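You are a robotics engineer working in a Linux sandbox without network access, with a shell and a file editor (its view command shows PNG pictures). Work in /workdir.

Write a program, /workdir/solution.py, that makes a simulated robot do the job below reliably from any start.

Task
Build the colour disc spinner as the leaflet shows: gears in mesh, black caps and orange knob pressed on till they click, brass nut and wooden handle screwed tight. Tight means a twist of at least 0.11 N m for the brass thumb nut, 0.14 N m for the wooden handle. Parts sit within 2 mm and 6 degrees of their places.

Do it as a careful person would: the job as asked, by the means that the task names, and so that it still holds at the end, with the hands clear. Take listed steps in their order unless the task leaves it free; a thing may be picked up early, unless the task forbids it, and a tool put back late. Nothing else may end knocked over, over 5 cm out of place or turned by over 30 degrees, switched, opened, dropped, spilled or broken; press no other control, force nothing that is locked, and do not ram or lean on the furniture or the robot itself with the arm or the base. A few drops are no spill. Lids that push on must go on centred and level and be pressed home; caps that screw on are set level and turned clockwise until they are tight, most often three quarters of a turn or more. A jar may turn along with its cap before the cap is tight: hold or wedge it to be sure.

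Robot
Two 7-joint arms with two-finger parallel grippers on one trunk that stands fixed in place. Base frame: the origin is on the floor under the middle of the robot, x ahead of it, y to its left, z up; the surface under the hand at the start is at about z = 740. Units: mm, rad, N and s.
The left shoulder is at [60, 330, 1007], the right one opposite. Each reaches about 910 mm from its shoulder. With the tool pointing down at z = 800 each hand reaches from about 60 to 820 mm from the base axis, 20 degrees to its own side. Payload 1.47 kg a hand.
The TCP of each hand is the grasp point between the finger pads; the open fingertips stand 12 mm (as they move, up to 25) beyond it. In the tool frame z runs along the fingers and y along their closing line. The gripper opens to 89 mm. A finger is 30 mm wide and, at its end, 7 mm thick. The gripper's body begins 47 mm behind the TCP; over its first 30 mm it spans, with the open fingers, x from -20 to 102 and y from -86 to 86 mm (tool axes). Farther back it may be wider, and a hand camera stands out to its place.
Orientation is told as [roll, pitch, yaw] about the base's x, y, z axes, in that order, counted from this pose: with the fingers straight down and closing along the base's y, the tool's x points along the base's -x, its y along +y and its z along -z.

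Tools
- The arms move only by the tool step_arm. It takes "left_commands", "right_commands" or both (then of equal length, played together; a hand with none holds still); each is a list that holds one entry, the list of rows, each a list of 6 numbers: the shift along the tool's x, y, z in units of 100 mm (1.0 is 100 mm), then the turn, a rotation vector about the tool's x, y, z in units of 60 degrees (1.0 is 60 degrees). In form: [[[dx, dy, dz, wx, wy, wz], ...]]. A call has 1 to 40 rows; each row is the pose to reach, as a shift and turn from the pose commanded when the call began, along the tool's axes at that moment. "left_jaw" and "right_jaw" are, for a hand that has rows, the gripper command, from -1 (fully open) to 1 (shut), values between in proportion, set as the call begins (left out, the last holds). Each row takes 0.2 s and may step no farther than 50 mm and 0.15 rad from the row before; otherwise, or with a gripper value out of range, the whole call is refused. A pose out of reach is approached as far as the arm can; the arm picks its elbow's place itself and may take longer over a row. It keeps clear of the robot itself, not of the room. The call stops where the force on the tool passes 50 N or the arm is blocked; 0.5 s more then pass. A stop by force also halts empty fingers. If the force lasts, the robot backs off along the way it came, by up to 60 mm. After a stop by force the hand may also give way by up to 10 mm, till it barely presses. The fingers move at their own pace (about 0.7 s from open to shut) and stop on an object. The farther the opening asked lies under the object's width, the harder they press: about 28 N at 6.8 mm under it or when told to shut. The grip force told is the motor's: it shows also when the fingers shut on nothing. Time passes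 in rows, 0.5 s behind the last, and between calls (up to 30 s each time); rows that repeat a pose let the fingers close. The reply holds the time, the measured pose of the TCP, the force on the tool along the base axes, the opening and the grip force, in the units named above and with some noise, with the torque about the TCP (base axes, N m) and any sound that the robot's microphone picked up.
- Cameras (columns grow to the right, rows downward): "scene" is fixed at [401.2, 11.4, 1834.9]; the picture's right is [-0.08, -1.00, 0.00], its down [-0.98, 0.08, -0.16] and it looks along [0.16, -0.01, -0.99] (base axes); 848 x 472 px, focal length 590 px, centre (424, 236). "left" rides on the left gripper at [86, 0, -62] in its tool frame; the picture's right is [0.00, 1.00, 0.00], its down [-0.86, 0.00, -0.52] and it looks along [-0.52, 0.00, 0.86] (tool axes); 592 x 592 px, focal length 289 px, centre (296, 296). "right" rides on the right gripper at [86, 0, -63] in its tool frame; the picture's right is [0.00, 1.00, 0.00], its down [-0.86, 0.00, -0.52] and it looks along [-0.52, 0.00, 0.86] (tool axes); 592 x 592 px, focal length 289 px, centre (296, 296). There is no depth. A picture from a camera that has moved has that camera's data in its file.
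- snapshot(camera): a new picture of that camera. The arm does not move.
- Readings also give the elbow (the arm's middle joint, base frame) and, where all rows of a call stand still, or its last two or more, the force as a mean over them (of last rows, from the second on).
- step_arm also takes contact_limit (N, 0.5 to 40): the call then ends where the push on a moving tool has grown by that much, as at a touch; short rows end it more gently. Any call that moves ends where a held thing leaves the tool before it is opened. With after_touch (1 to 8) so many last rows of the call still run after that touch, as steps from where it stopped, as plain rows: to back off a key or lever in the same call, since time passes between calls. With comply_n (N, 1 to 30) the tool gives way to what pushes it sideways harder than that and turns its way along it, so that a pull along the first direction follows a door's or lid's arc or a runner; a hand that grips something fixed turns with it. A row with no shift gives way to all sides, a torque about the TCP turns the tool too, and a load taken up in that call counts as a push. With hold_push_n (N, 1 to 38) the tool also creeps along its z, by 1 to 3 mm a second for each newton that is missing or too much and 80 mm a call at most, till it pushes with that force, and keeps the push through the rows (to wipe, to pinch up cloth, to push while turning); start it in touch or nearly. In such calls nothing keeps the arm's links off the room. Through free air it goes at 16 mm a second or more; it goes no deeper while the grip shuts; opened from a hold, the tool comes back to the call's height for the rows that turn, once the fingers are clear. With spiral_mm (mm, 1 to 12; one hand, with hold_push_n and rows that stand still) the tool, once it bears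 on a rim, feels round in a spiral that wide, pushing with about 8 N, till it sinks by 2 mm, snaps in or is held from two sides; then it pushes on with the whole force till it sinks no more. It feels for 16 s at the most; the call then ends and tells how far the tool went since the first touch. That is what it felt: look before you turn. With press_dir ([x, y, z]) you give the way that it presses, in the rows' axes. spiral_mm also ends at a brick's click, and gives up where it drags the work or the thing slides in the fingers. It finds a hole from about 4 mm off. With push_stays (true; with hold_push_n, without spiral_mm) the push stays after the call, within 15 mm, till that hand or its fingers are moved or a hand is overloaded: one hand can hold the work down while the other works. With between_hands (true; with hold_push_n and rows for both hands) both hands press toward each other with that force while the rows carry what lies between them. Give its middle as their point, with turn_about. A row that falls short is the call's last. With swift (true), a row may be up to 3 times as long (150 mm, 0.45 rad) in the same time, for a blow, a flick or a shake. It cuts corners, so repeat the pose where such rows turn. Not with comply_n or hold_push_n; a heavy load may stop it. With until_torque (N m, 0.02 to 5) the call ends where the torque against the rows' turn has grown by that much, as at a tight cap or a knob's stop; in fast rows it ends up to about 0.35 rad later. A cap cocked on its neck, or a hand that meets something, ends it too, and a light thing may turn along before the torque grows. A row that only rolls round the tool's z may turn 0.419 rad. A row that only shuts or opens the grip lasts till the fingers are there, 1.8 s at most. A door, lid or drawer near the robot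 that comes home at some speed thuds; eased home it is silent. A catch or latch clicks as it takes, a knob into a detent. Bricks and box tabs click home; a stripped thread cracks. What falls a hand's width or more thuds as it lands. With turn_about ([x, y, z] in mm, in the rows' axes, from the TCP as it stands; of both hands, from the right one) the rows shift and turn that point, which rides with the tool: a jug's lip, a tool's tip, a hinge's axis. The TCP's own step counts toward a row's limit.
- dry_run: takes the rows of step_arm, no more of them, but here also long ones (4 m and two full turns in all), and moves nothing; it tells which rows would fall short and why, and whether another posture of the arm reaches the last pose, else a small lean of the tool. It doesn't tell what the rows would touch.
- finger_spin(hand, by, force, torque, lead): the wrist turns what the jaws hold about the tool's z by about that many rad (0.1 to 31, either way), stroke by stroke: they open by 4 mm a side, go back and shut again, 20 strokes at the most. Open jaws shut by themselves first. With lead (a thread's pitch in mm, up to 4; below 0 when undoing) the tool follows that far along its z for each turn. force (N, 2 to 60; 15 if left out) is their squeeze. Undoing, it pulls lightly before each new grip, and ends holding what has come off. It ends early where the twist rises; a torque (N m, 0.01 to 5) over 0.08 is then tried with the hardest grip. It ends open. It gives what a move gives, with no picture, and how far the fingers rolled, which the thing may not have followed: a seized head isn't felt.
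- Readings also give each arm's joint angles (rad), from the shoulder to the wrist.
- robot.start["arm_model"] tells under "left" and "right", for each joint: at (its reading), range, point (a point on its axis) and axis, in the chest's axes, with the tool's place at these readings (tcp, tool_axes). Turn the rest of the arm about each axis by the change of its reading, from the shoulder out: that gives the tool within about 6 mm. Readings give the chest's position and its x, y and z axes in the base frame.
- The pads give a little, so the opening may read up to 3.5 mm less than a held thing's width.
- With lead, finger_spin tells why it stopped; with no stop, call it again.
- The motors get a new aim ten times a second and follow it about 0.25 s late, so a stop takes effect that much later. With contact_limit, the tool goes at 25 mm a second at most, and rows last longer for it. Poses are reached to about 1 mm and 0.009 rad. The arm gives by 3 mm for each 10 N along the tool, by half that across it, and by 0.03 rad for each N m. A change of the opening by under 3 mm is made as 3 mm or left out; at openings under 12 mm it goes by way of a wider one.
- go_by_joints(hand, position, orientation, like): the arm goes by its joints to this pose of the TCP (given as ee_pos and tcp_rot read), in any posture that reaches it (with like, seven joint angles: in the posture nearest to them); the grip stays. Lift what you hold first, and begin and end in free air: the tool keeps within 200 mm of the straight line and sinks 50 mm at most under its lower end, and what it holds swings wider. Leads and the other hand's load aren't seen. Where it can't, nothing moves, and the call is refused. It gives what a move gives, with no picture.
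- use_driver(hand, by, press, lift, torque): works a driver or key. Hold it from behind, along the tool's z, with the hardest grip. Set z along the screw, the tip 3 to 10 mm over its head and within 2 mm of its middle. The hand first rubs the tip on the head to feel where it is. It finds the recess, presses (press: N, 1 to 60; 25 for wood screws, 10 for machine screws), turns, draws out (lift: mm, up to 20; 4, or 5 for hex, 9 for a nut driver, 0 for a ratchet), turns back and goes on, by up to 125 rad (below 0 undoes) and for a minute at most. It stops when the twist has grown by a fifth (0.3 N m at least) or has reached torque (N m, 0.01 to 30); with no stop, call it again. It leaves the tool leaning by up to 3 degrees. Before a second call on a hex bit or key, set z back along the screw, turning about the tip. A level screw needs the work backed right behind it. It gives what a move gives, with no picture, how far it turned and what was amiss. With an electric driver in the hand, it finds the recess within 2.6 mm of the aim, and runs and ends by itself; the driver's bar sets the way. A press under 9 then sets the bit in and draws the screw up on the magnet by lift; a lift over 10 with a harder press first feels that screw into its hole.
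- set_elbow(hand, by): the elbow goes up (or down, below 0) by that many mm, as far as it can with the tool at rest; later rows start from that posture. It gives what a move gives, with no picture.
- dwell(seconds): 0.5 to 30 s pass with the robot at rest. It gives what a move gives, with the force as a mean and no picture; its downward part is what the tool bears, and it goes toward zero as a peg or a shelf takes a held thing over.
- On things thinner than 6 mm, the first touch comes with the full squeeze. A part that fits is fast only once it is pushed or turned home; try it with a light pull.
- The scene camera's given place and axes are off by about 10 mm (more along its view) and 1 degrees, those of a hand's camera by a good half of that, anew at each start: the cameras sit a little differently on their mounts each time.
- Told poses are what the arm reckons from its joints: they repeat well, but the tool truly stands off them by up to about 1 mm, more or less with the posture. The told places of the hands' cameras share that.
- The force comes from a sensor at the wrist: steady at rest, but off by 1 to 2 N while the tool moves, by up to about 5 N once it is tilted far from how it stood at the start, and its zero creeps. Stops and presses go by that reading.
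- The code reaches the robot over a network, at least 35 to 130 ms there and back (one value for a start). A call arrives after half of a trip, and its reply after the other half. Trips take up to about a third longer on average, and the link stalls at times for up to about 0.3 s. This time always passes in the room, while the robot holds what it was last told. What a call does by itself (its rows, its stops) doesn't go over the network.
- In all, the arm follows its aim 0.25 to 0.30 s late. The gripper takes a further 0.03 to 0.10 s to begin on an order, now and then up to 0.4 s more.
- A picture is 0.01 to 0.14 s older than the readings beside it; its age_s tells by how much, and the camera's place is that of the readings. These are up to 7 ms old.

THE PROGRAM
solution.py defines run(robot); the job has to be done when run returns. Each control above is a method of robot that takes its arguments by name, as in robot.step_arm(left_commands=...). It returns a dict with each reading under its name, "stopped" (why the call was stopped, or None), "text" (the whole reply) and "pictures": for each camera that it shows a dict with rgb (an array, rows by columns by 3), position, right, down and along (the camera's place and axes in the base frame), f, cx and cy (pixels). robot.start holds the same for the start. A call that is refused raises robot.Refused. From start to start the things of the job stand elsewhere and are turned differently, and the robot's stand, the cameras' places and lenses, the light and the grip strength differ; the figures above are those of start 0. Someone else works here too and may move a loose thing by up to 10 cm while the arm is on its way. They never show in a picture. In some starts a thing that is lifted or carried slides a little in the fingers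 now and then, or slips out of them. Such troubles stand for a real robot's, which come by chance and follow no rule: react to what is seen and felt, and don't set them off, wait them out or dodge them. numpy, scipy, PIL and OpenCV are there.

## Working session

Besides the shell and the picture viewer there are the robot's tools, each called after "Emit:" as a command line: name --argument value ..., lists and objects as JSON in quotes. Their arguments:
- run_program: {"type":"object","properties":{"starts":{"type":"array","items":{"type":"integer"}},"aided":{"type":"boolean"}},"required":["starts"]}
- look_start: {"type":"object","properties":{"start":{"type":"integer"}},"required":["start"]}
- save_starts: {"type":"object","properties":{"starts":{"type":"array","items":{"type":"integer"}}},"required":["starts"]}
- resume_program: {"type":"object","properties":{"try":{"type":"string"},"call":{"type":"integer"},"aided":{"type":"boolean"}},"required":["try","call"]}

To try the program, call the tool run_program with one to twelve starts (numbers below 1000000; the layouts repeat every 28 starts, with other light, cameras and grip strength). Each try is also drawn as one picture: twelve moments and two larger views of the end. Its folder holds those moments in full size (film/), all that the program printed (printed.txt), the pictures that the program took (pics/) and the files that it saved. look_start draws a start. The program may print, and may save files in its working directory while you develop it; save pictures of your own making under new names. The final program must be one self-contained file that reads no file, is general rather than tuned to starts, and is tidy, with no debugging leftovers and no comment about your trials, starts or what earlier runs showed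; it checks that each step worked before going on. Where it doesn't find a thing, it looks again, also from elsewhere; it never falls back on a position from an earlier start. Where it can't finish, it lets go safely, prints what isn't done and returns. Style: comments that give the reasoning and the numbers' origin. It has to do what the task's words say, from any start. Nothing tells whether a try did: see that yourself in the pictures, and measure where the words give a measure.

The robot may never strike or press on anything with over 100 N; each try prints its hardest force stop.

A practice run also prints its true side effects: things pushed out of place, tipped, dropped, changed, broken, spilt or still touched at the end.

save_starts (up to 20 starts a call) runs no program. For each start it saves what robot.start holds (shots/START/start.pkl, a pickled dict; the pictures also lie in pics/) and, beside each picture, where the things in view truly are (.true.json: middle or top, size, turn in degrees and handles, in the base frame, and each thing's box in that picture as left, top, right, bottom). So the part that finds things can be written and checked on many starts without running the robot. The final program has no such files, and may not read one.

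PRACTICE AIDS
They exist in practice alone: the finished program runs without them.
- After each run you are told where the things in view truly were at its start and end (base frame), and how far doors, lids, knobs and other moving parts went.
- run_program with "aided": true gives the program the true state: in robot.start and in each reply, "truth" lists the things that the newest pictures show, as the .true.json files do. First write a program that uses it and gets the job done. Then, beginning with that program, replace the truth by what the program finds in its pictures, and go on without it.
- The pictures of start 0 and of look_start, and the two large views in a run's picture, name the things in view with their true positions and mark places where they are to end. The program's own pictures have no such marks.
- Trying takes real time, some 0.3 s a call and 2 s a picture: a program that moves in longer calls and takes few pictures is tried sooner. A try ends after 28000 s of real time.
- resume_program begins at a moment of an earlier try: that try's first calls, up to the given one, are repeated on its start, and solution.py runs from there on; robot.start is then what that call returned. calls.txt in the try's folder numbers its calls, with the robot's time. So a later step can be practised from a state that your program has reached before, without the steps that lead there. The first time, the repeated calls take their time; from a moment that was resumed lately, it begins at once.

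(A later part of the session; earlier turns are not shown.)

```bash
cd /workdir; cat src/35_kit.py src/40_find.py
```

```text
class Kind:
    """A kind of thing. Sizes were measured in close pictures; radii are as they appear there,
    about 0.15 mm under the true ones.
    colours:   the ranges that its paint shows (see likeness).
    footprint: half length, half width and corner radius of its outline from above.
    grip:      width of the section that the pads take, and from where to where it runs along z.
    period:    the turn about z after which it fits its place again; 0 if it is round.
    tilts:     the tilts (degrees) at which it rests on a flat top.
    props:     more tilts that it may have where an edge props it up.
    bore:      the radius of a hole that is open at the underside alone.
    deck:      the height of a wide face on which a part can lie."""

    def __init__(self, name, shape, height, colours, footprint, grip=(0, 0, 0), period=0.0,
                 tilts=(0,), props=(), bore=0.0, deck=0.0):
        self.name, self.shape, self.height, self.middle = name, shape, height, UP * height / 2
        self.colours, self.footprint, self.period, self.tilts = colours, footprint, period, tilts
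        self.grip_width, self.grip_from, self.grip_to = grip
        self.props, self.bore, self.deck = props, bore, deck


NEUTRAL, WOOD, BLUE = (None, (0, 9)), ((18, 50), (0.38, 1)), ((205, 240), (0.2, 1))


def tube(name, height, colour):
    creases = [circle(r, z) for r in (9.87, 5.0) for z in (0, height)]
    return Kind(name, Shape([Drum(9.87, 0, height)], creases), height, [colour], (10, 10, 10),
                (20, 0, height), tilts=(0, 90), props=(30, 60))


def plug(name, r, height, bevel, bore, colour, footprint):
    """A round part with a hole below and a bevelled top."""
    creases = [circle(r, 0), circle(bore, 0), circle(r - bevel, height)]
    shape = Shape([Drum(r, 0, height - bevel)], creases, [Drum(r - bevel, 1, height)],
                  circle(r, height - bevel))
    return Kind(name, shape, height, [colour], footprint, (round(2 * r), 0, height - bevel),
                tilts=(0, 90, 180), props=(40, 70, 110, 140), bore=bore)


def slab(name, x, y, height, colours, corner=0.0, blocks=()):
    body = Box(vec(-x, -y, 0), vec(x, y, height - 0.3))
    return Kind(name, Shape([], [rectangle(x, y, height, 6)], [body, *blocks]), height, colours,
                (x, y, corner), deck=0 if blocks else height)


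# The gears have module 3: a tooth's flank runs from 3.75 mm inside the pitch circle (1.5 mm of
# radius a tooth) to 2.5 mm outside it. The 12-tooth wheels have a gap on their x axis.
SMALL_FLANK = [(14.15, 1.9), (18, 1.9), (20.5, 0.7)]
CRANK = 32.0                     # the crank pin stands this far out on the red gear's x axis
WHITE = tube("short white spacer", 10, (None, (0.75, 9)))
GREY = tube("tall grey spacer", 20, (None, (0, 1.1)))
CAP = plug("black cap", 8.8, 14, 1.5, 3.05, (None, (0, 0.6)), (9, 9, 9))
KNOB = plug("orange knob", 7.85, 30, 1.8, 3.1, ((22, 30), (0.64, 1)), (15, 8, 2))
NUT = plug("brass nut", 12.8, 15, 2.0, 3.0, ((39, 52), (0.6, 1)), (13, 13, 13))
HANDLE = plug("wooden handle", 12.86, 75, 5.8, 4.05, ((31, 36), (0.38, 0.55)), (37, 13.5, 4))
YELLOW = Kind("yellow double gear", Shape(
    [Drum(9.85, 20, 30)],
    [circle(9.85, 30), circle(4.95, 30), teeth(24, 8, [(32.2, 2.75), (36, 1.87), (38.5, 0.8)]),
     teeth(12, 20, SMALL_FLANK, np.pi / 12)],
    [Drum(36, 0, 8), Drum(18, 8, 20)]),
    30, [((39, 56), (0.65, 1))], (36, 36, 36), (20, 20, 30), np.pi / 6, props=(12, 24), deck=8)
CRANK_PIN = Shape([Drum(2.9, 8, 21, CRANK)], [circle(2, 22, CRANK)])
RED = Kind("red crank gear", Shape(
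    [Drum(11.85, 8, 20), *CRANK_PIN.drums],
    [circle(11.85, 20), circle(4.95, 20), teeth(30, 8, [(41.2, 2.65), (45, 1.8), (47.5, 0.7)])],
    [Drum(45, 0, 8)]),
    20, [((-6, 9), (0.45, 1))], (45, 45, 45), (24, 8, 20), np.pi / 15, props=(10, 20), deck=8)
GREEN = Kind("green pinion", Shape(
    [Drum(12.8, 8, 47.5)],
    [circle(12.8, 47.5), circle(5.1, 62), rectangle(7.87, 7.87, 62), circle(5.1, 0),
     teeth(12, 8, SMALL_FLANK, np.pi / 12), teeth(12, 0, SMALL_FLANK, np.pi / 12)],
    [Drum(18, 0, 8), Box(vec(-7.7, -7.7, 40), vec(7.7, 7.7, 61.8))]),
    62, [((95, 140), (0.35, 1))], (18, 18, 18), (26, 8, 47.5), np.pi / 6, (0, 100.5), (20, 75, 90, 115))
DISC = Kind("rainbow disc", Shape(
    [Drum(16, 3, 13.6)], [circle(16, 13.6), circle(53.9, 3), rectangle(8.27, 8.27, 13.6)],
    [Drum(55, 0, 3)]),
    14, [((90, 320), (0.3, 1))], (54, 54, 54), (32, 3, 13.6), np.pi / 2, props=(8, 16), deck=3)

# A gear turned by a tooth looks the same but for its second wheel, its square or its crank pin:
# the turn from tooth to tooth, and how many of these it takes till all is the same again.
TWINS = {YELLOW: (np.pi / 12, 2), GREEN: (np.pi / 6, 3), RED: (np.pi / 15, 30)}

# In the order in which they are sought: a large part can hold a patch that passes for a small one.
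KIT = [RED, DISC, YELLOW, GREEN, HANDLE, KNOB, NUT, CAP, CAP, GREY, WHITE, WHITE]

# The base's x runs from the stud to the long axle. Heights are over its underside.
PLATE = 22.0
STUD, AXLE1, AXLE2, AXLE3 = -122.0, -35.0, 28.0, 82.0
SHOULDER = {AXLE1: 63.0, AXLE2: 63.0, AXLE3: 95.0}      # where 10 mm of steel narrows to 6 mm
TOP = {STUD: 35.0, AXLE1: 72.5, AXLE2: 72.5, AXLE3: 106.0}
BASE = Kind("base", Shape(
    [Drum(3.87, PLATE, TOP[STUD] - 1, STUD)]
    + [Drum(4.85, PLATE, z, x) for x, z in SHOULDER.items()]
    + [Drum(2.82, z, TOP[x] - 1.5, x) for x, z in SHOULDER.items()],
    [rectangle(144.3, 59.4, PLATE, 5)] + [circle(4.85, z, x) for x, z in SHOULDER.items()],
    [Box(vec(-143, -58, 0), vec(143, 58, PLATE - 0.5))]),
    PLATE, [BLUE], (145, 60, 0), deck=PLATE)

# What else stands on the table. The cloth in the tray rises to 61 mm. The leaflet is a 420 mm
# wide roof whose printed side leans back by 20 degrees; it is sought by the strip along its foot.
BOARD = slab("board", 115, 110, 16, [((36, 60), (0.15, 0.36))])
TRAY = slab("tray", 149, 99, 25, [NEUTRAL, BLUE], 12, [Box(vec(-135, -80, 25), vec(135, 80, 62))])
SHIRT = slab("shirt", 165, 109, 10, [((22, 34), (0.62, 1))])
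LEAFLET = Kind("leaflet", Shape(
    [], [line((-210, 0, 0), (210, 0, 0), 6)] + [line((x, 0, 0), (x, 150, 0), 6) for x in (-210, 210)],
    [Box(vec(-210, 0, -0.3), vec(210, 282, -180))]), 0, [NEUTRAL], (210, 30, 0))
LEAFLET_FACE = Pose([0, -30, 0], turn(X * 70 * DEG))


# ---------------------------------------------------------------------------------------------
# Finding things
# ---------------------------------------------------------------------------------------------

class Plan:
    """The pictures redrawn from straight above, on the level plane at height z."""

    def __init__(self, views, middle, spans, step):
        x, y = (np.arange(-s, s + step, step) for s in spans)
        self.points = middle + np.stack(np.meshgrid(x, y, 0), -1)[:, :, 0]
        self.step, self.layers, self.edges = step, [], np.zeros((len(y), len(x), 8), np.float32)
        self.cover = np.full((len(y), len(x)), 0.2, np.float32)
        for view in views:
            pixels = np.float32(view.project(self.points))
            seen = view.sample(pixels, view.open_pixels)
            if seen.any():
                left, top, width, height = cv2.boundingRect(np.uint8(seen > 0))
                window = np.s_[top:top + height, left:left + width]
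                pixels, seen = pixels[window].copy(), seen[window].copy()
                self.layers.append((view, window, pixels, seen))
                self.cover[window] += seen
                self.edges[window] += edge_maps(view.sample(pixels)) * cv2.erode(seen, None)[..., None]
        self.edges /= self.cover[..., None]
        # The grey floor looks like the tray or the leaflet, so leave out what doesn't lie between
        # the table's wood and the blue cloth.
        top = cv2.erode(np.uint8(self.tint([WOOD, BLUE]) > 0.4), np.ones((5, 5), np.uint8))
        self.on_table = np.zeros_like(top)
        if top.any():
            cv2.fillConvexPoly(self.on_table, cv2.convexHull(cv2.findNonZero(top)), 1)

    def tint(self, colours):
        total = np.zeros_like(self.cover)
        for view, window, pixels, seen in self.layers:
            total[window] += view.sample(pixels, view.tint(colours)) * seen
        return total / self.cover

    def spots(self, kind, count):
        """The likeliest places and yaws for a kind: its colour fills the footprint and ends
        there, and edges run along the footprint's rim."""
        tint = self.tint(kind.colours) * self.on_table
        a, b, corner = kind.footprint
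        reach = int((np.hypot(a, b) + 8) / self.step) + 2
        cells = grid((reach, reach, 0), 1).reshape(2 * reach + 1, -1, 3) * self.step
        turns = 1 if a == corner else int(np.pi * np.hypot(a, b) / (2.5 * self.step))
        best, yaws = np.full(tint.shape, -np.inf), np.zeros(tint.shape)
        core = Box(vec(corner - a, corner - b, -1e3), vec(a - corner, b - corner, 1e3))
        for yaw in np.arange(turns) * np.pi / turns:
            d = core.distance(cells @ turn(UP * yaw)) - corner
            inside, outside, rim = d < -1, (d > 2) & (d < 10), np.abs(d + 0.01) < self.step / 2
            score = cv2.filter2D(tint, -1, inside / inside.sum() - outside / outside.sum())
            channel = np.rint(np.arctan2(*np.gradient(d)) * 8 / np.pi) % 8
            for k in range(8):
                share = (rim & (channel == k)) / rim.sum()
                if share.sum() > 0.04:
                    score += cv2.filter2D(self.edges[..., k], -1, share)
            best, yaws = np.maximum(best, score), np.where(score > best, yaw, yaws)
        peaks = (best == ndimage.maximum_filter(best, int(2 * b / self.step) | 1)) & (self.on_table > 0)
        order = np.argsort(-best[peaks])[:count]
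        return list(zip(self.points[peaks][order], yaws[peaks][order]))


class Thing:
    """Something on the table or on the base, where it was last seen."""

    def __init__(self, kind, pose, score=1.0, propped=False):
        self.kind, self.pose, self.score, self.propped = kind, pose, score, propped
        self.mounted, self.tries = False, 0           # tries: to take it, since it was last held

    @property
    def middle(self):
        return self.pose @ self.kind.middle

    def distance(self, points):
        return self.kind.shape.distance(self.pose.local(points))

    def outside(self, spot):
        """How far a spot lies outside the thing as seen from above; below 0 inside it."""
        if self.kind.grip_width or self.kind is LEAFLET:
            foot = at_height(spot, (self.pose @ self.kind.shape.hull)[:, 2].min())
            return self.distance(foot + np.arange(0, 40, 1.5)[:, None] * UP).min()
        return (np.abs(self.pose.local(spot)[:2]) - self.kind.footprint[:2]).max()


def in_front(things, centre, reach=150):
    """(shape, pose) of the things near enough to a place to hide a part there."""
    return [(t.kind.shape, t.pose) for t in things if t.distance(centre) < reach]


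def find_flat(kind, plan, views, others, before):
    """Finds a large thing that stands flat on the table, or None. It is first sought among the
    things that were found before, as new pictures may show less of it."""
    def free(spot):
        return all(t.distance(at_height(spot, TABLE + 5)) > 20 for t in others)

    for old in before:
        if old.kind is kind and free(old.pose.p):
            thing = settle(kind, old.pose, views, 10)
            if thing.score > 0.75 * old.score:        # one that has moved keeps half of its edges
                return thing
    for spot, yaw in plan.spots(kind, 6):
        if free(spot) and (kind is not LEAFLET or abs(np.sin(yaw)) > 0.7):  # it faces the robot
            quarters = range(0, 4, 1 if kind is BOARD else 2)       # its outline leaves these open
            poses = [Pose(at_height(spot, TABLE), turn(UP * (yaw + k * np.pi / 2))) for k in quarters]
            return max((settle(kind, p @ LEAFLET_FACE if kind is LEAFLET else p, views, 10)
                        for p in poses), key=lambda t: t.score)
    return None


def settle(kind, pose, views, reach, others=()):
    """Fits a thing that can only slide and turn on the table, up to reach mm off this pose."""
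    starts = [pose.turned(UP * a) for a in np.arange(-reach, reach + 1, 2.5) / 200]
    pose = search(kind.shape, starts, grid((reach, reach, 0), 1.5), views, 1, others)[0]
    result = fit(kind.shape, pose, views, [3, 3, 0.01, 1e-4, 1e-4, 0.05], others=others)
    return Thing(kind, result.pose, result.score)


def tilted_poses(kind, tilt, along=None):
    """Axes with this tilt, so closely spaced that one of them is within about 2 mm of any other.
    along: the heading of the part's axis, either way, if that is known."""
    size = max(kind.height / 2, kind.footprint[0])
    count = max(1, round(2 * np.pi * np.sin(tilt) * size / 4))
    spins = np.linspace(0, kind.period, 4 if kind is DISC else 3, False) if kind.period else [0]
    return [turn(heading(azimuth + np.pi / 2) * tilt) @ turn(UP * spin)
            for azimuth in np.arange(count) * 2 * np.pi / count for spin in spins
            if along is None or count == 1 or abs(wrap(azimuth - along, np.pi)) < 20 * DEG]


def refine(kind, pose, views, others, propped):
    """Fits a loose part that is within about 3 mm of this pose. On a flat top it can only slide,
    turn and roll."""
    roll = 0.15 if pose.tilt > 1 else 0.015
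    spread = [3, 3, 3, 0.15, 0.15, 0.15] if propped else [3, 3, 0.4, roll, 0.015, 0.15]
    zoom = 280 / min(norm(v.camera.p - pose.p) for v in views)      # pixels a mm
    result = fit(kind.shape, pose, views, spread, (3 * zoom, 2 * zoom, 2, 1.5, 1), others,
                 turn(UP * bearing(pose.axis)), kind.middle)
    edges = (result.score + result.weakest) / 2
    fill = paint(kind.shape, result.pose, np.zeros((1, 3)), views, kind.colours, others)[0]
    share = 0.2 if kind is HANDLE else 0.5            # the handle has nearly the table's colour
    return Thing(kind, result.pose, edges + share * (fill - edges) - 0.03 * propped, propped)


def crank_streak(pose, views, others):
    """How much of the crank pin shows, for the red gear at this pose. The steel mirrors the red,
    so it is only a streak on the even face: rows of points across it differ from their ends, by
    0.15 or more in the logarithm. Only rows that have that face behind them count."""
    sideways, total, count = np.linspace(-1, 1, 9)[:, None], 0.0, 5.0
    for view in views:
        eye, axis = pose.local(view.camera.p), vec(CRANK, 0, 0) + np.arange(7.5, 24)[:, None] * UP
        points = (axis[:, None] + 4.6 * sideways * unit(np.cross(UP, axis[0] - eye))).reshape(-1, 3)
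        behind = norm(flat(eye + (points - eye) * (8 - eye[2]) / (points[:, 2:] - eye[2])))
        ok = (behind > 13) & (behind < 40.5) & ~RED.shape.drums[0].hides(eye, points, -1.5)
        ok &= view.sees(pose @ points)
        for shape, place in others:
            ok &= ~shape.hides(place.local(view.camera.p), place.local(pose @ points))
        rows = np.log(view.sample(view.project(pose @ points)) + 20).reshape(len(axis), 9, 3)
        rows = rows[ok.reshape(-1, 9).all(1)]
        even = (rows[:, :1] * (1 - sideways) + rows[:, -1:] * (1 + sideways)) / 2
        streak = norm(rows - even)[:, 2:-2].max(1) - norm(rows[:, 0] - rows[:, -1]) / 2
        total, count = total + np.clip(streak / 0.4, 0, 1).sum(), count + len(rows)
    return total / count


def find_crank(pose, views, others):
    """Of the 30 turns of the red gear that fit its teeth, the one that also fits its crank pin.
    None if the pin isn't to be seen."""
    poses = [pose.turned(pose.axis * k * RED.period) for k in range(30)]
    streaks = [crank_streak(p, views, others) for p in poses]
    likely = [(streak + fit(CRANK_PIN, p, views, np.ones(6), (), others=others).score, k)
              for k, (p, streak) in enumerate(zip(poses, streaks)) if streak > 0.25]
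    return poses[max(likely)[1]] if likely else None


def untwin(kind, pose, views, others):
    """Of the turns of a gear that fit its teeth, the one that also fits the rest of it. Where the
    pictures don't tell, it stays as it is."""
    if kind is RED:
        return find_crank(pose, views, others) or pose
    pitch, count = TWINS.get(kind, (0, 1))
    poses = [pose.turned(pose.axis * k * pitch) for k in range(count)]
    scores = [fit(kind.shape, p, views, np.ones(6), (), others=others).score for p in poses]
    return poses[np.argmax(scores)] if max(scores) > scores[0] + 0.005 else pose


def locate(kind, spot, views, things, along=None):
    """The best pose of a loose part near a spot, of all the ways in which it can lie there."""
    views = sorted((v for v in views if v.sees(spot[None], -5)[0]),
                   key=lambda v: norm(v.camera.p - spot))[:4]
    if not views:
        return Thing(kind, Pose(spot), 0.0)
    size = max(kind.height / 2, kind.footprint[0])
    others = in_front(things, spot, size + 30)
    shifts = grid([18 if kind.height > 25 else 10] * 2 + [0], 2)
    floors = {t.pose.p[2] + t.kind.deck: t for t in things if t.kind.deck and t.outside(spot) < 15}
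    if all(t.outside(spot) > -15 for t in things if t.kind in (BOARD, BASE)):
        floors[TABLE] = None
    ways = [(tilt, level, 0, False) for tilt in kind.tilts for level in floors]
    if any(abs(t.outside(spot)) < size + 5 for t in things):
        ways += [(tilt, min(floors), rise, True) for tilt in kind.props for rise in (0, 5)]
    found = []
    for tilt, level, rise, propped in ways:
        starts = [Pose(at_height(spot - R @ kind.middle,
                                 level + rise - (kind.shape.hull @ R[2]).min()), R)
                  for R in tilted_poses(kind, tilt * DEG, along)]
        for pose in search(kind.shape, starts, shifts, views, 2, others, kind.colours):
            part = refine(kind, pose, views, others, propped)
            # It can neither stick in another thing nor hang in the air beside its support.
            sunk = -min([0] + [t.distance(part.pose @ kind.shape.hull).min() for t in things
                               if t.kind is not SHIRT and t.distance(spot) < 2 * size])
            afloat = level > TABLE + 6 and floors[level].outside(part.middle) > 2
            part.score -= 0.04 * max(sunk - 2, 0) + 0.2 * afloat
            found.append(part)
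    return max(found, key=lambda t: t.score)


def seek(kind, count, spots, views, things, refuted):
    """The best finds of so many parts of a kind at these (spot, yaw), which are tried in turn till
    there are enough good ones. refuted: finds that a close look didn't bear out; they come last."""
    tried = []
    for spot, yaw in spots:
        part = locate(kind, spot, views, things, yaw if kind is HANDLE else None)
        part.score -= sum(0.15 for t in refuted
                          if t.kind is kind and norm(t.middle - part.middle) < 15)
        twins = [t for t in tried if norm(t.middle - part.middle) < 12]
        if all(t.score < part.score for t in twins):
            tried = [t for t in tried if t not in twins] + [part]
        if sum(t.score > 0.52 for t in tried) >= count:
            break
    return sorted(tried, key=lambda t: -t.score)[:count]


def table_plan(views, height):
    return Plan(views, vec(560, 0, height), (360, 700), 2)


def find_parts(kinds, views, things, refuted, before=()):
    """Seeks loose parts of these kinds, where they were before and then all over the table but
    for the things that are known. Parts score from 0.4 up, look-alikes under that."""
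    plan, found = table_plan(views, TABLE + 18), []
    for kind in dict.fromkeys(kinds):
        known = things + found
        solid = [t for t in known if t.kind not in (BOARD, SHIRT, BASE)]
        spots = [(t.middle, bearing(t.pose.axis)) for t in before if t.kind is kind]
        spots += [s for s in plan.spots(kind, 60) if all(t.outside(s[0]) > 1 for t in solid)]
        finds = seek(kind, kinds.count(kind), spots[:10 + len(refuted)], views, known, refuted)
        found += [t for t in finds if t.score > 0.36]
    return found


def find_stray(kind, views, things, refuted):
    """Seeks a part that may have fallen anywhere, even onto a gear or the disc. A poor match is
    worth a close look too."""
    spots = table_plan(views, TABLE + 18).spots(kind, 12 + len(refuted))
    for wheel in (t for t in things if t.kind in KIT and t.kind.deck):
        plan = table_plan(views, wheel.pose.p[2] + wheel.kind.deck + 8)
        spots += [s for s in plan.spots(kind, 200) if wheel.outside(s[0]) < 5][:3]
    return [t for t in seek(kind, 1, spots, views, things, refuted) if t.score > 0.15]


def find_flat_things(kinds, views, known, before=()):
    """The base and the other large things on the table, as far as the pictures show them."""
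    high, low = (Plan(views, vec(600, 0, TABLE + z), (400, 840), 4) for z in (20, 2))
    things = []
    for kind in kinds:
        plan = low if kind in (LEAFLET, SHIRT) else high
        thing = find_flat(kind, plan, views, known + things, before)
        if thing and thing.score > (0.15 if kind is SHIRT else 0.3):    # the shirt's edges are soft
            things.append(thing)
    return things
```

```bash
cd /workdir; cat src/55_room.py src/60_grasp.py src/70_bench.py
```

```text
# ---------------------------------------------------------------------------------------------
# Keeping clear of things
# ---------------------------------------------------------------------------------------------

WALL = -690.0                    # the wall at the table's right end can be as near as y = -700


def skin(low, high, spacing):
    """Points all over a box's faces."""
    ticks = [np.linspace(a, b, int(np.ceil((b - a) / spacing)) + 1) for a, b in zip(low, high)]
    points = np.stack(np.meshgrid(*ticks), -1).reshape(-1, 3)
    return points[((points == low) | (points == high)).any(1)]


@cache
def hand_cloud(gap):
    """Patches of points on the gripper, its camera and the wrist, in the tool frame."""
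    boxes = gripper_boxes(gap)
    cloud = [skin(low, high, 4 if high[2] > -10 else 7 if low[2] > -60 else 12)
             for low, high in zip(boxes.low, boxes.high)]
    return cloud + [skin(vec(38, -25, -115), vec(106, 25, -47), 10),
                    skin(vec(-48, -48, -300), vec(48, 48, -160), 16)]


def part_cloud(kind, grip):
    """The same for a part that is held at the pose grip in the tool frame."""
    if kind is BASE:
        return [grip @ skin(vec(x, -60, 0), vec(x + 58, 60, PLATE), 10) for x in range(-145, 145, 58)]
    return [grip @ kind.shape.hull]


def clearance(pose, cloud, things, enough=20.0):
    """The least distance from a cloud at this pose to the table, the wall and these things, if
    it is under enough."""
    patches = [pose @ points for points in cloud]
    low, high = np.array([p.min(0) for p in patches]), np.array([p.max(0) for p in patches])
    least = min(enough, low[:, 2].min() - TABLE, low[:, 1].min() - WALL)
    for thing in things:
        for i in np.flatnonzero(thing.distance((low + high) / 2) - norm(high - low) / 2 < least):
            least = min(least, thing.distance(patches[i]).min())
    return least


def near(things, spot, reach=330):
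    return [t for t in things if t.distance(spot) < reach]


def lowest(pose, cloud):
    """How high the lowest point of a cloud at this pose is over the table."""
    return min((pose @ points)[:, 2].min() for points in cloud) - TABLE


def route(hand, goal, cloud, things, floor):
    """A path through free air: straight if that is clear, else up, over and down, as low as may
    be, and drawing back from the leaflet to turn. A long way is flown at least floor mm over the
    table. None if there is no path."""
    start, wrist = hand.aim, hand.reading("joint angles")[6]
    margin = min(clearance(p, cloud, things, 13) for p in (start, goal)) - 1
    way = flat(goal.p - start.p)
    up, over = (p.shifted(UP * max(floor - lowest(p, cloud), 0) * (norm(way) > 80))
                for p in (start, goal))
    # Where the hand begins and ends its turn, counted from these two poses.
    detours = [(0 * X, 0 * X), (way, 0 * X), (0 * X, -way)]
    detours += [(-a * back * X, -b * back * X)
                for back in (70, 150) for a, b in ((1, 0), (0, 1), (1, 1))]
    # At the end of its reach the arm can't rise straight, and has to draw back as it goes up.
    for rise, ends, detour in product((0, 25, 55, 100, 160, 230), ((up, over), (start, goal)), detours):
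        level = min(up.p[2], over.p[2]) + rise
        first, last = (Pose(at_height(p.p + by, max(p.p[2], level)), p.R)
                       for p, by in zip((up, over), detour))
        stops = [start, ends[0], first, last, ends[1], goal]
        legs = [(a, b, wrist if a is first else None) for a, b in zip(stops, stops[1:])
                if a is first or norm(a.p - b.p) > 1]
        fine = [p for a, b, w in legs for p in hand.path(a, b, 15, w)]
        if (all(hand.strain(p)[0] < max(644, hand.strain(start)[0] + 1) for p in fine)
                and all(clearance(p, cloud, near(things, p.p), margin) >= margin for p in fine)):
            # The arm lags by a row and would cut corners, so it rests for a row at each.
            return [p for a, b, w in legs for p in hand.path(a, b, 30 if w is None else 48, w) + [b]]
    return None


# ---------------------------------------------------------------------------------------------
# Choosing how to take a part
# ---------------------------------------------------------------------------------------------

STEEPEST = -70 * DEG             # at a lean beyond this the gripper's body nears the table


class Hold:
    """How a part sits between the pads, and what can be done with it so.
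    grip: the part's pose in the tool frame. lean: the hand's lean to set it down at; None if it
    can go straight onto the base. cost: 10 for each time it is still to be set down, and less
    than that for a poor hold."""

    def __init__(self, grip, width, lean, cost):
        self.grip, self.width, self.lean, self.cost = grip, width, lean, cost
        self.tries = 0

    def give_up(self):
        """The part is to be set down on the table, upright unless it was to be turned anyway."""
        if self.lean is None:
            self.lean = np.clip(-np.arctan2(self.grip.axis[0], -self.grip.axis[2]), STEEPEST, 35 * DEG)


def set_down(kind, grip, width, slant):
    """The lean at which to set down a part whose top points slant away from the tool's back,
    toward the camera, and how often it is then to be set down in all. None if no lean will do."""
    topples = np.arctan2(kind.footprint[1], kind.height / 2)        # the tilt at which it falls over
    lying = kind.tilts[1] * DEG if len(kind.tilts) > 1 else np.nan
    for tilt, times in ((0, 1), (lying, 2), (-lying, 2), (np.pi, 3)):
        lean = np.clip(wrap(tilt - slant), STEEPEST, 35 * DEG)
        # Let go within 0.4 of that tilt, it rocks onto its face and stays.
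        if abs(wrap(tilt - slant - lean)) < 0.4 * (np.pi / 2 - topples if times == 2 else topples):
            up = attitude(0, lean)[2]
            if (fingertips(width) @ up).min() > (grip @ kind.shape.hull @ up).min() + 1:
                return lean, times
    return None


def fingertips(gap):
    return np.array([(x, s * (gap / 2 + y), pad_end(gap) + 0.8)
                     for x in (-16, 0, 16) for y in (0, 7.5) for s in (1, -1)])


def on_pad(points, width):
    """How far points lie within the pad's outline, whose corners are cut off."""
    x, depth = np.abs(points[..., 0]), pad_end(width) - points[..., 2]
    return np.minimum(np.minimum(15 - x, depth), (depth + 12 - x) / np.sqrt(2))


PAD_PLACES = [(x, depth) for x in (0, -4, 4, -8, 8, -11, 11, -13.5, 13.5)
              for depth in (0.5, 1.5, 2.5, 3.5, 5, 6.5, 8, 10, 12)]


@cache
def side_holds(kind, degrees):
    """Holds on a part's round side, with its axis at this slant in the plane of the pads."""
    slant, width, holds = degrees * DEG, kind.grip_width, []
    R = turn(-Y * slant) @ DOWN
    length = min(kind.grip_to - kind.grip_from, 24)
    for middle in np.unique(np.linspace(kind.grip_from + length / 2, kind.grip_to - length / 2, 3)):
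        for x, depth in PAD_PLACES:
            grip = Pose(vec(x, 0, pad_end(width) - depth) - R[:, 2] * middle, R)
            within = on_pad(grip @ (np.arange(kind.grip_from + 0.5, kind.grip_to)[:, None] * UP), width)
            contact = np.clip(within / 4, 0, 1).sum()       # mm of line; its outer 4 mm count less
            if contact < 3 or within.max() < 2.4:
                continue
            cost = 20 / min(contact, 20) + abs(x) / 10 + 2 * (middle < kind.height / 3)
            # A part that is screwed on has to lie on the tool's axis.
            if (degrees == 0 and middle - depth - 0.8 > kind.grip_from + 1.5
                    and abs(x) <= (0 if kind in (HANDLE, NUT) else 8)):
                holds.append(Hold(grip, width, None, cost + abs(x) / 4 - middle / 30))
            elif way := set_down(kind, grip, width, slant):
                holds.append(Hold(grip, width, way[0], cost + 10 * way[1] + 8 * abs(wrap(
                    slant + way[0], np.pi / 2))))
    return holds


def end_holds(kind, lean):
    """Holds on a lying part's two ends."""
    R, holds = turn(-X * np.pi / 2), []
    for x, depth in PAD_PLACES:
        middle = vec(x, 0, pad_end(kind.height) - depth)
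        within, up = on_pad(middle, kind.height), attitude(0, lean)[2]
        if within > 1 and (fingertips(kind.height) @ up).min() > middle @ up - kind.grip_width / 2 + 1:
            holds.append(Hold(Pose(middle - R @ kind.middle, R), kind.height, lean, 22 + 6 / min(within, 6)))
    return holds


def ways_to_take(part):
    """(tool pose, hold) for all the ways in which the hand could come at a part from above."""
    kind, poses = part.kind, [part.pose]
    if kind in (WHITE, GREY):                               # either end may go first
        poses.append(part.pose.turned(np.pi * part.pose.R[:, 0], part.middle))
    for pose in poses:
        standing = abs(pose.axis[2]) > 0.9
        level = unit(np.cross(pose.axis, X if standing else UP))
        spins = range(0, 360, 15) if standing else [s + r for s in (0, 180) for r in range(-30, 31, 15)]
        for spin in spins:
            closing = turn(pose.axis * spin * DEG) @ level
            frame = Pose(pose.p, np.c_[np.cross(closing, pose.axis), closing, pose.axis])
            for degrees in range(-175, 181, 5):
                R = frame.R @ DOWN @ turn(Y * degrees * DEG)
                if R[2, 2] < -np.cos(56 * DEG):
                    yield from ((Pose(frame.p - R @ h.grip.p, R), h) for h in side_holds(kind, degrees))
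    if not kind.period and abs(part.pose.axis[2]) < 0.75:
        for pose in (part.pose, part.pose.turned(np.pi * part.pose.R[:, 0], part.middle)):
            down = unit(pose.axis[2] * pose.axis - UP)
            for lean in np.arange(-45, 31, 15) * DEG:
                R = np.c_[np.cross(pose.axis, down), pose.axis, down] @ turn(Y * -lean)
                yield from ((Pose(pose.p - R @ h.grip.p, R), h) for h in end_holds(kind, lean))


def retreat(pose):
    """The way up that runs between the pads."""
    closing = pose.R[:, 1]
    return unit(UP - closing * closing[2])


def repeats(pose, failed):
    """How many of the failed tool poses lie within 40 mm and 22 degrees of this one."""
    return sum(norm(p.p - pose.p) < 40 and np.trace(p.R.T @ pose.R) > 2.85 for p in failed)


def choose_grasp(hand, part, things, failed=()):
    """The best (tool pose, hold, opening) to take a part with, or None. failed: tool poses that
    did not work."""
    ways = list(ways_to_take(part))
    close, around = near(things, part.middle, 70), near(things, part.middle)
    tips = np.array([pose @ fingertips(hold.width + 6) for pose, hold in ways])
    free = np.min([tips[..., 2] - TABLE] + [t.distance(tips) for t in close], (0, 2)) > 0.6
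    ranked = []
    for pose, hold in (way for way, ok in zip(ways, free) if ok):
        cost = hold.cost + 4 * angle_between(pose.axis, -UP) ** 2 + 6 * abs(pose.R[2, 1])
        cost += 8 * repeats(pose, failed)
        ranked.append((cost, pose, hold))
    best, least = None, np.inf
    for cost, pose, hold in sorted(ranked, key=lambda r: r[0]):
        if cost > least:
            break
        back = retreat(pose)
        if not (hand.reaches(pose) and hand.reaches(pose.shifted(45 * back))
                and clearance(pose, hand_cloud(hold.width + 2), around, 1) > 0.6):
            continue
        for gap in (min(hold.width + extra, WIDE) for extra in (14, 10, 6)):
            # Heights are well known, so the fingers may come near what is below them.
            room = clearance(pose, hand_cloud(gap), around, 1)
            if room > 0.6:
                room = min(clearance(pose.shifted(d * back), hand_cloud(gap), around, 5)
                           for d in (4.5, 15, 30, 45))
            total = cost + 0.4 * (5 - room) ** 2 + max(hand.strain(pose)[1] - 120 * DEG, 0)
            if room > 1.2 and total < least:
                best, least = (pose, hold, gap), total
    return best


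# ---------------------------------------------------------------------------------------------
# The table: looking it over and moving above it
# ---------------------------------------------------------------------------------------------

# Where the left hand stands to photograph its half of the table (x, y, yaw in degrees). The right
# hand mirrors that but for the first place, where the wall is too near. From 280 mm up, every
# part is then seen from two or more sides.
SURVEY = [(545, 620, 180), (515, 420, 180), (675, 400, 180), (675, 140, 170), (517, 130, 160),
          (570, -10, 150), (375, 180, 180)]
FURNITURE = [BOARD, BOARD, TRAY, LEAFLET, SHIRT]
CRUISE = 90.0                    # no loose part stands taller: the pinion on a board reaches 78 mm


class Bench:
    """The two hands, and what is known of the things on the table. One hand works at a time."""

    def __init__(self, robot):
        self.link = Link(robot)
        self.hands = Hand(self.link, "left"), Hand(self.link, "right")
        self.things, self.base, self.refuted, self.surveys = [], None, [], 0
        self.stale = True        # whether something may be where it isn't known to be

    @property
    def mounted(self):
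        return [t for t in self.things if t.mounted]

    def loose(self, kind):
        return [t for t in self.things if t.kind is kind and not t.mounted]

    def besides(self, thing):
        return [t for t in self.things if t is not thing]

    def hands_for(self, spot):
        """The hands that can work at a spot, the nearer one first."""
        hands = sorted(self.hands, key=lambda hand: -hand.side * spot[1])
        return hands if abs(spot[1]) < 180 else hands[:1]

    @staticmethod
    def cloud(hand, gap=None):
        """The hand with what it carries, at its present opening and at gap."""
        gaps = {round(g) for g in (hand.gap, gap) if g is not None}
        load = part_cloud(hand.part.kind, hand.hold.grip) if hand.part else []
        return [patch for g in gaps for patch in hand_cloud(g)] + load

    def travel(self, hand, goal, gap=None, floor=CRUISE):
        if hand.side * hand.reading("elbow")[1] > 520:      # the arm is 80 mm thick there
            hand.use("set_elbow", by=150)
        poses = route(hand, goal, self.cloud(hand, gap), self.things, floor)
        if not poses:
            raise NoWay(f"the {hand.name} hand finds no free way to {goal.p.round()}")
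        if stopped := hand.follow(poses, gap):
            self.stale = True
            raise Trouble(f"the {hand.name} hand was stopped on its way: {stopped}")

    def park(self, hand):
        rest = Pose([400, 450 * hand.side, 1000], attitude(150 * DEG * hand.side))
        if norm(hand.aim.p - rest.p) > 10:
            self.travel(hand, rest)
            if hand.twist > 0.3:
                hand.untwist()

    def fly(self, hand, goal, gap=None, floor=CRUISE):
        """Takes a hand to a pose through free air, once the other one is out of the way."""
        self.park(self.hands[hand is self.hands[0]])
        if hand.twist > 1 and not hand.part:
            self.park(hand)
        self.travel(hand, goal, gap, floor)

    def rise(self, hand, height):
        """Straight up, till the hand and what it carries are this high over the table."""
        lack = height - lowest(hand.aim, self.cloud(hand))
        return hand.shift(lack * UP, step=15) if lack > 1 else None

    def survey(self, sought=None):
        """Photographs the whole table and finds anew all that isn't mounted yet. Each further
        survey looks from other places. The kind that is needed now is sought harder."""
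        nudge = [vec(0, 0, 0), vec(-25, 55, -25), vec(-10, -55, -25)][self.surveys % 3]
        views = []
        for hand in self.hands:
            shots = []
            for x, y, yaw in SURVEY[hand.side < 0:]:
                with suppress(NoWay):
                    self.fly(hand, Pose((vec(x, y, 930) + nudge) * (1, hand.side, 1),
                                        attitude(yaw * DEG * hand.side, -22 * DEG)), WIDE)
                    shots.append(hand.shoot())
            if hand.mount is MOUNT:
                narrow = []
                for _ in range(2):
                    hand.shift(vec(20, 60 * hand.side, 20), 24)
                    hand.set_gap(24)
                    narrow.append(hand.shoot())
                hand.mount = calibrate([shots, narrow])
                hand.gains = white_balance([picture for picture, _, _ in shots])
            views += [View(*shot, hand.mount, hand.gains) for shot in shots]
        self.surveys += 1
        if not (self.base and self.refit_base(views, reach=9)):
            self.find_base(views)
        known = [self.base] + self.mounted
        before = [t for t in self.things if t not in known]
        self.things = known + find_flat_things(FURNITURE, views, known, before)
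        wanted = list(KIT)
        for part in self.mounted:
            wanted.remove(part.kind)
        self.things += find_parts(wanted, views, self.things, self.refuted, before)
        if sought and not self.loose(sought):
            self.things += find_stray(sought, views, self.things, self.refuted)
        self.stale = False

    def find_base(self, views):
        found = find_flat_things([BASE], views, [])
        if not found:
            raise Trouble("the base is nowhere to be seen")
        if self.base is None:
            self.base = found[0]
        elif self.mounted:       # parts hide the axles that tell its ends apart
            turned = wrap(found[0].pose.yaw - self.base.pose.yaw, np.pi)
            self.put_base(Pose(found[0].pose.p, turn(UP * turned) @ self.base.pose.R))
        else:
            self.put_base(found[0].pose)

    def put_base(self, pose):
        change = pose @ self.base.pose.inverse()
        for thing in [self.base] + self.mounted:
            thing.pose = change @ thing.pose

    def refit_base(self, views, others=(), reach=3):
        """Fits the base, with all that is on it, to new pictures; tells whether it is still there.
        Its height may give a little, because the tool's told place is off by up to 1 mm."""
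        group = Group([(t.kind.shape, self.base.pose.inverse() @ t.pose)
                       for t in [self.base] + self.mounted])
        pose = Pose(at_height(self.base.pose.p, TABLE), turn(UP * self.base.pose.yaw))
        starts = [pose.turned(UP * a) for a in np.arange(-reach, reach + 1, 1.5) / 150]
        pose = search(group, starts, grid((reach, reach, 0), 1), views, 1, others)[0]
        result = fit(group, pose, views, [3, 3, 0.4, 1e-4, 1e-4, 0.05], others=others)
        if result.score > 0.25:
            self.put_base(result.pose)
        return result.score > 0.25

    def look_at(self, hand, spot, size, yaw):
        """A close picture of something that reaches size mm from a spot, with the hand's yaw as
        near to this one as the arm and the things around allow."""
        around, cloud = near(self.things, spot), hand_cloud(round(WIDE))
        # Some 45 mm beyond the open fingertips, a small part is in full view and 155 mm away.
        offset = vec(14, 0, -58) * max(1, 0.8 + size / 70)
        options = [(abs(aside) + abs(lean) + 60 * scale, aside, lean, scale)
                   for aside in range(-165, 181, 15) for lean in (0, -15, -30, 15)
                   for scale in (1, 1.35, 1.8)]
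        for _, aside, lean, scale in sorted(options):
            R = attitude(yaw + aside * DEG, lean * DEG)
            pose = Pose(spot + R @ offset * scale, R)
            if hand.reaches(pose) and clearance(pose, cloud, around, 15) >= 15:
                with suppress(NoWay):
                    self.fly(hand, pose, WIDE)
                    return hand.look()
                self.park(hand)
        raise NoWay(f"the {hand.name} hand can't get a close look at {spot.round()}")

    def refute(self, part, why):
        self.things.remove(part)
        self.refuted.append(part)
        self.stale = True
        raise Trouble(why)

    def inspect(self, hand, part):
        """Looks at a loose part from two sides, and from both ends if it lies, as only one of them
        may have a hole. If it isn't there, it is forgotten."""
        kind, spot = part.kind, part.middle
        if abs(part.pose.axis[2]) < 0.7:
            yaws = bearing(part.pose.axis) + vec(0, np.pi)
        else:
            yaws = hand.azimuth(spot) + vec(125, 235) * DEG
        now = swing_and_yaw(hand.aim.R)[1]
        try:
            views = [self.look_at(hand, spot, max(kind.height / 2, kind.footprint[0]), yaw)
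                     for yaw in sorted(yaws, key=lambda yaw: abs(wrap(yaw - now)))]
        except NoWay as trouble:
            return self.refute(part, trouble)
        others = self.besides(part)
        for thing in near(others, spot, 45):          # a grasp may have only a few mm to spare
            if thing.kind in (BOARD, TRAY):
                thing.pose = settle(thing.kind, thing.pose, views, 2.5).pose
        alike = (CAP, GREY, WHITE)
        seen = max((locate(k, spot, views, others) for k in (alike if kind in alike else [kind])),
                   key=lambda t: t.score)
        # Close up, a bare place scores 0.2 at most, the wooden handle on the table 0.35 at least.
        if seen.kind is not kind or seen.score < 0.28:
            return self.refute(part, f"it isn't at {spot.round()}")
        part.pose = untwin(kind, seen.pose, views, in_front(others, spot))
        part.score, part.propped = seen.score, seen.propped
```

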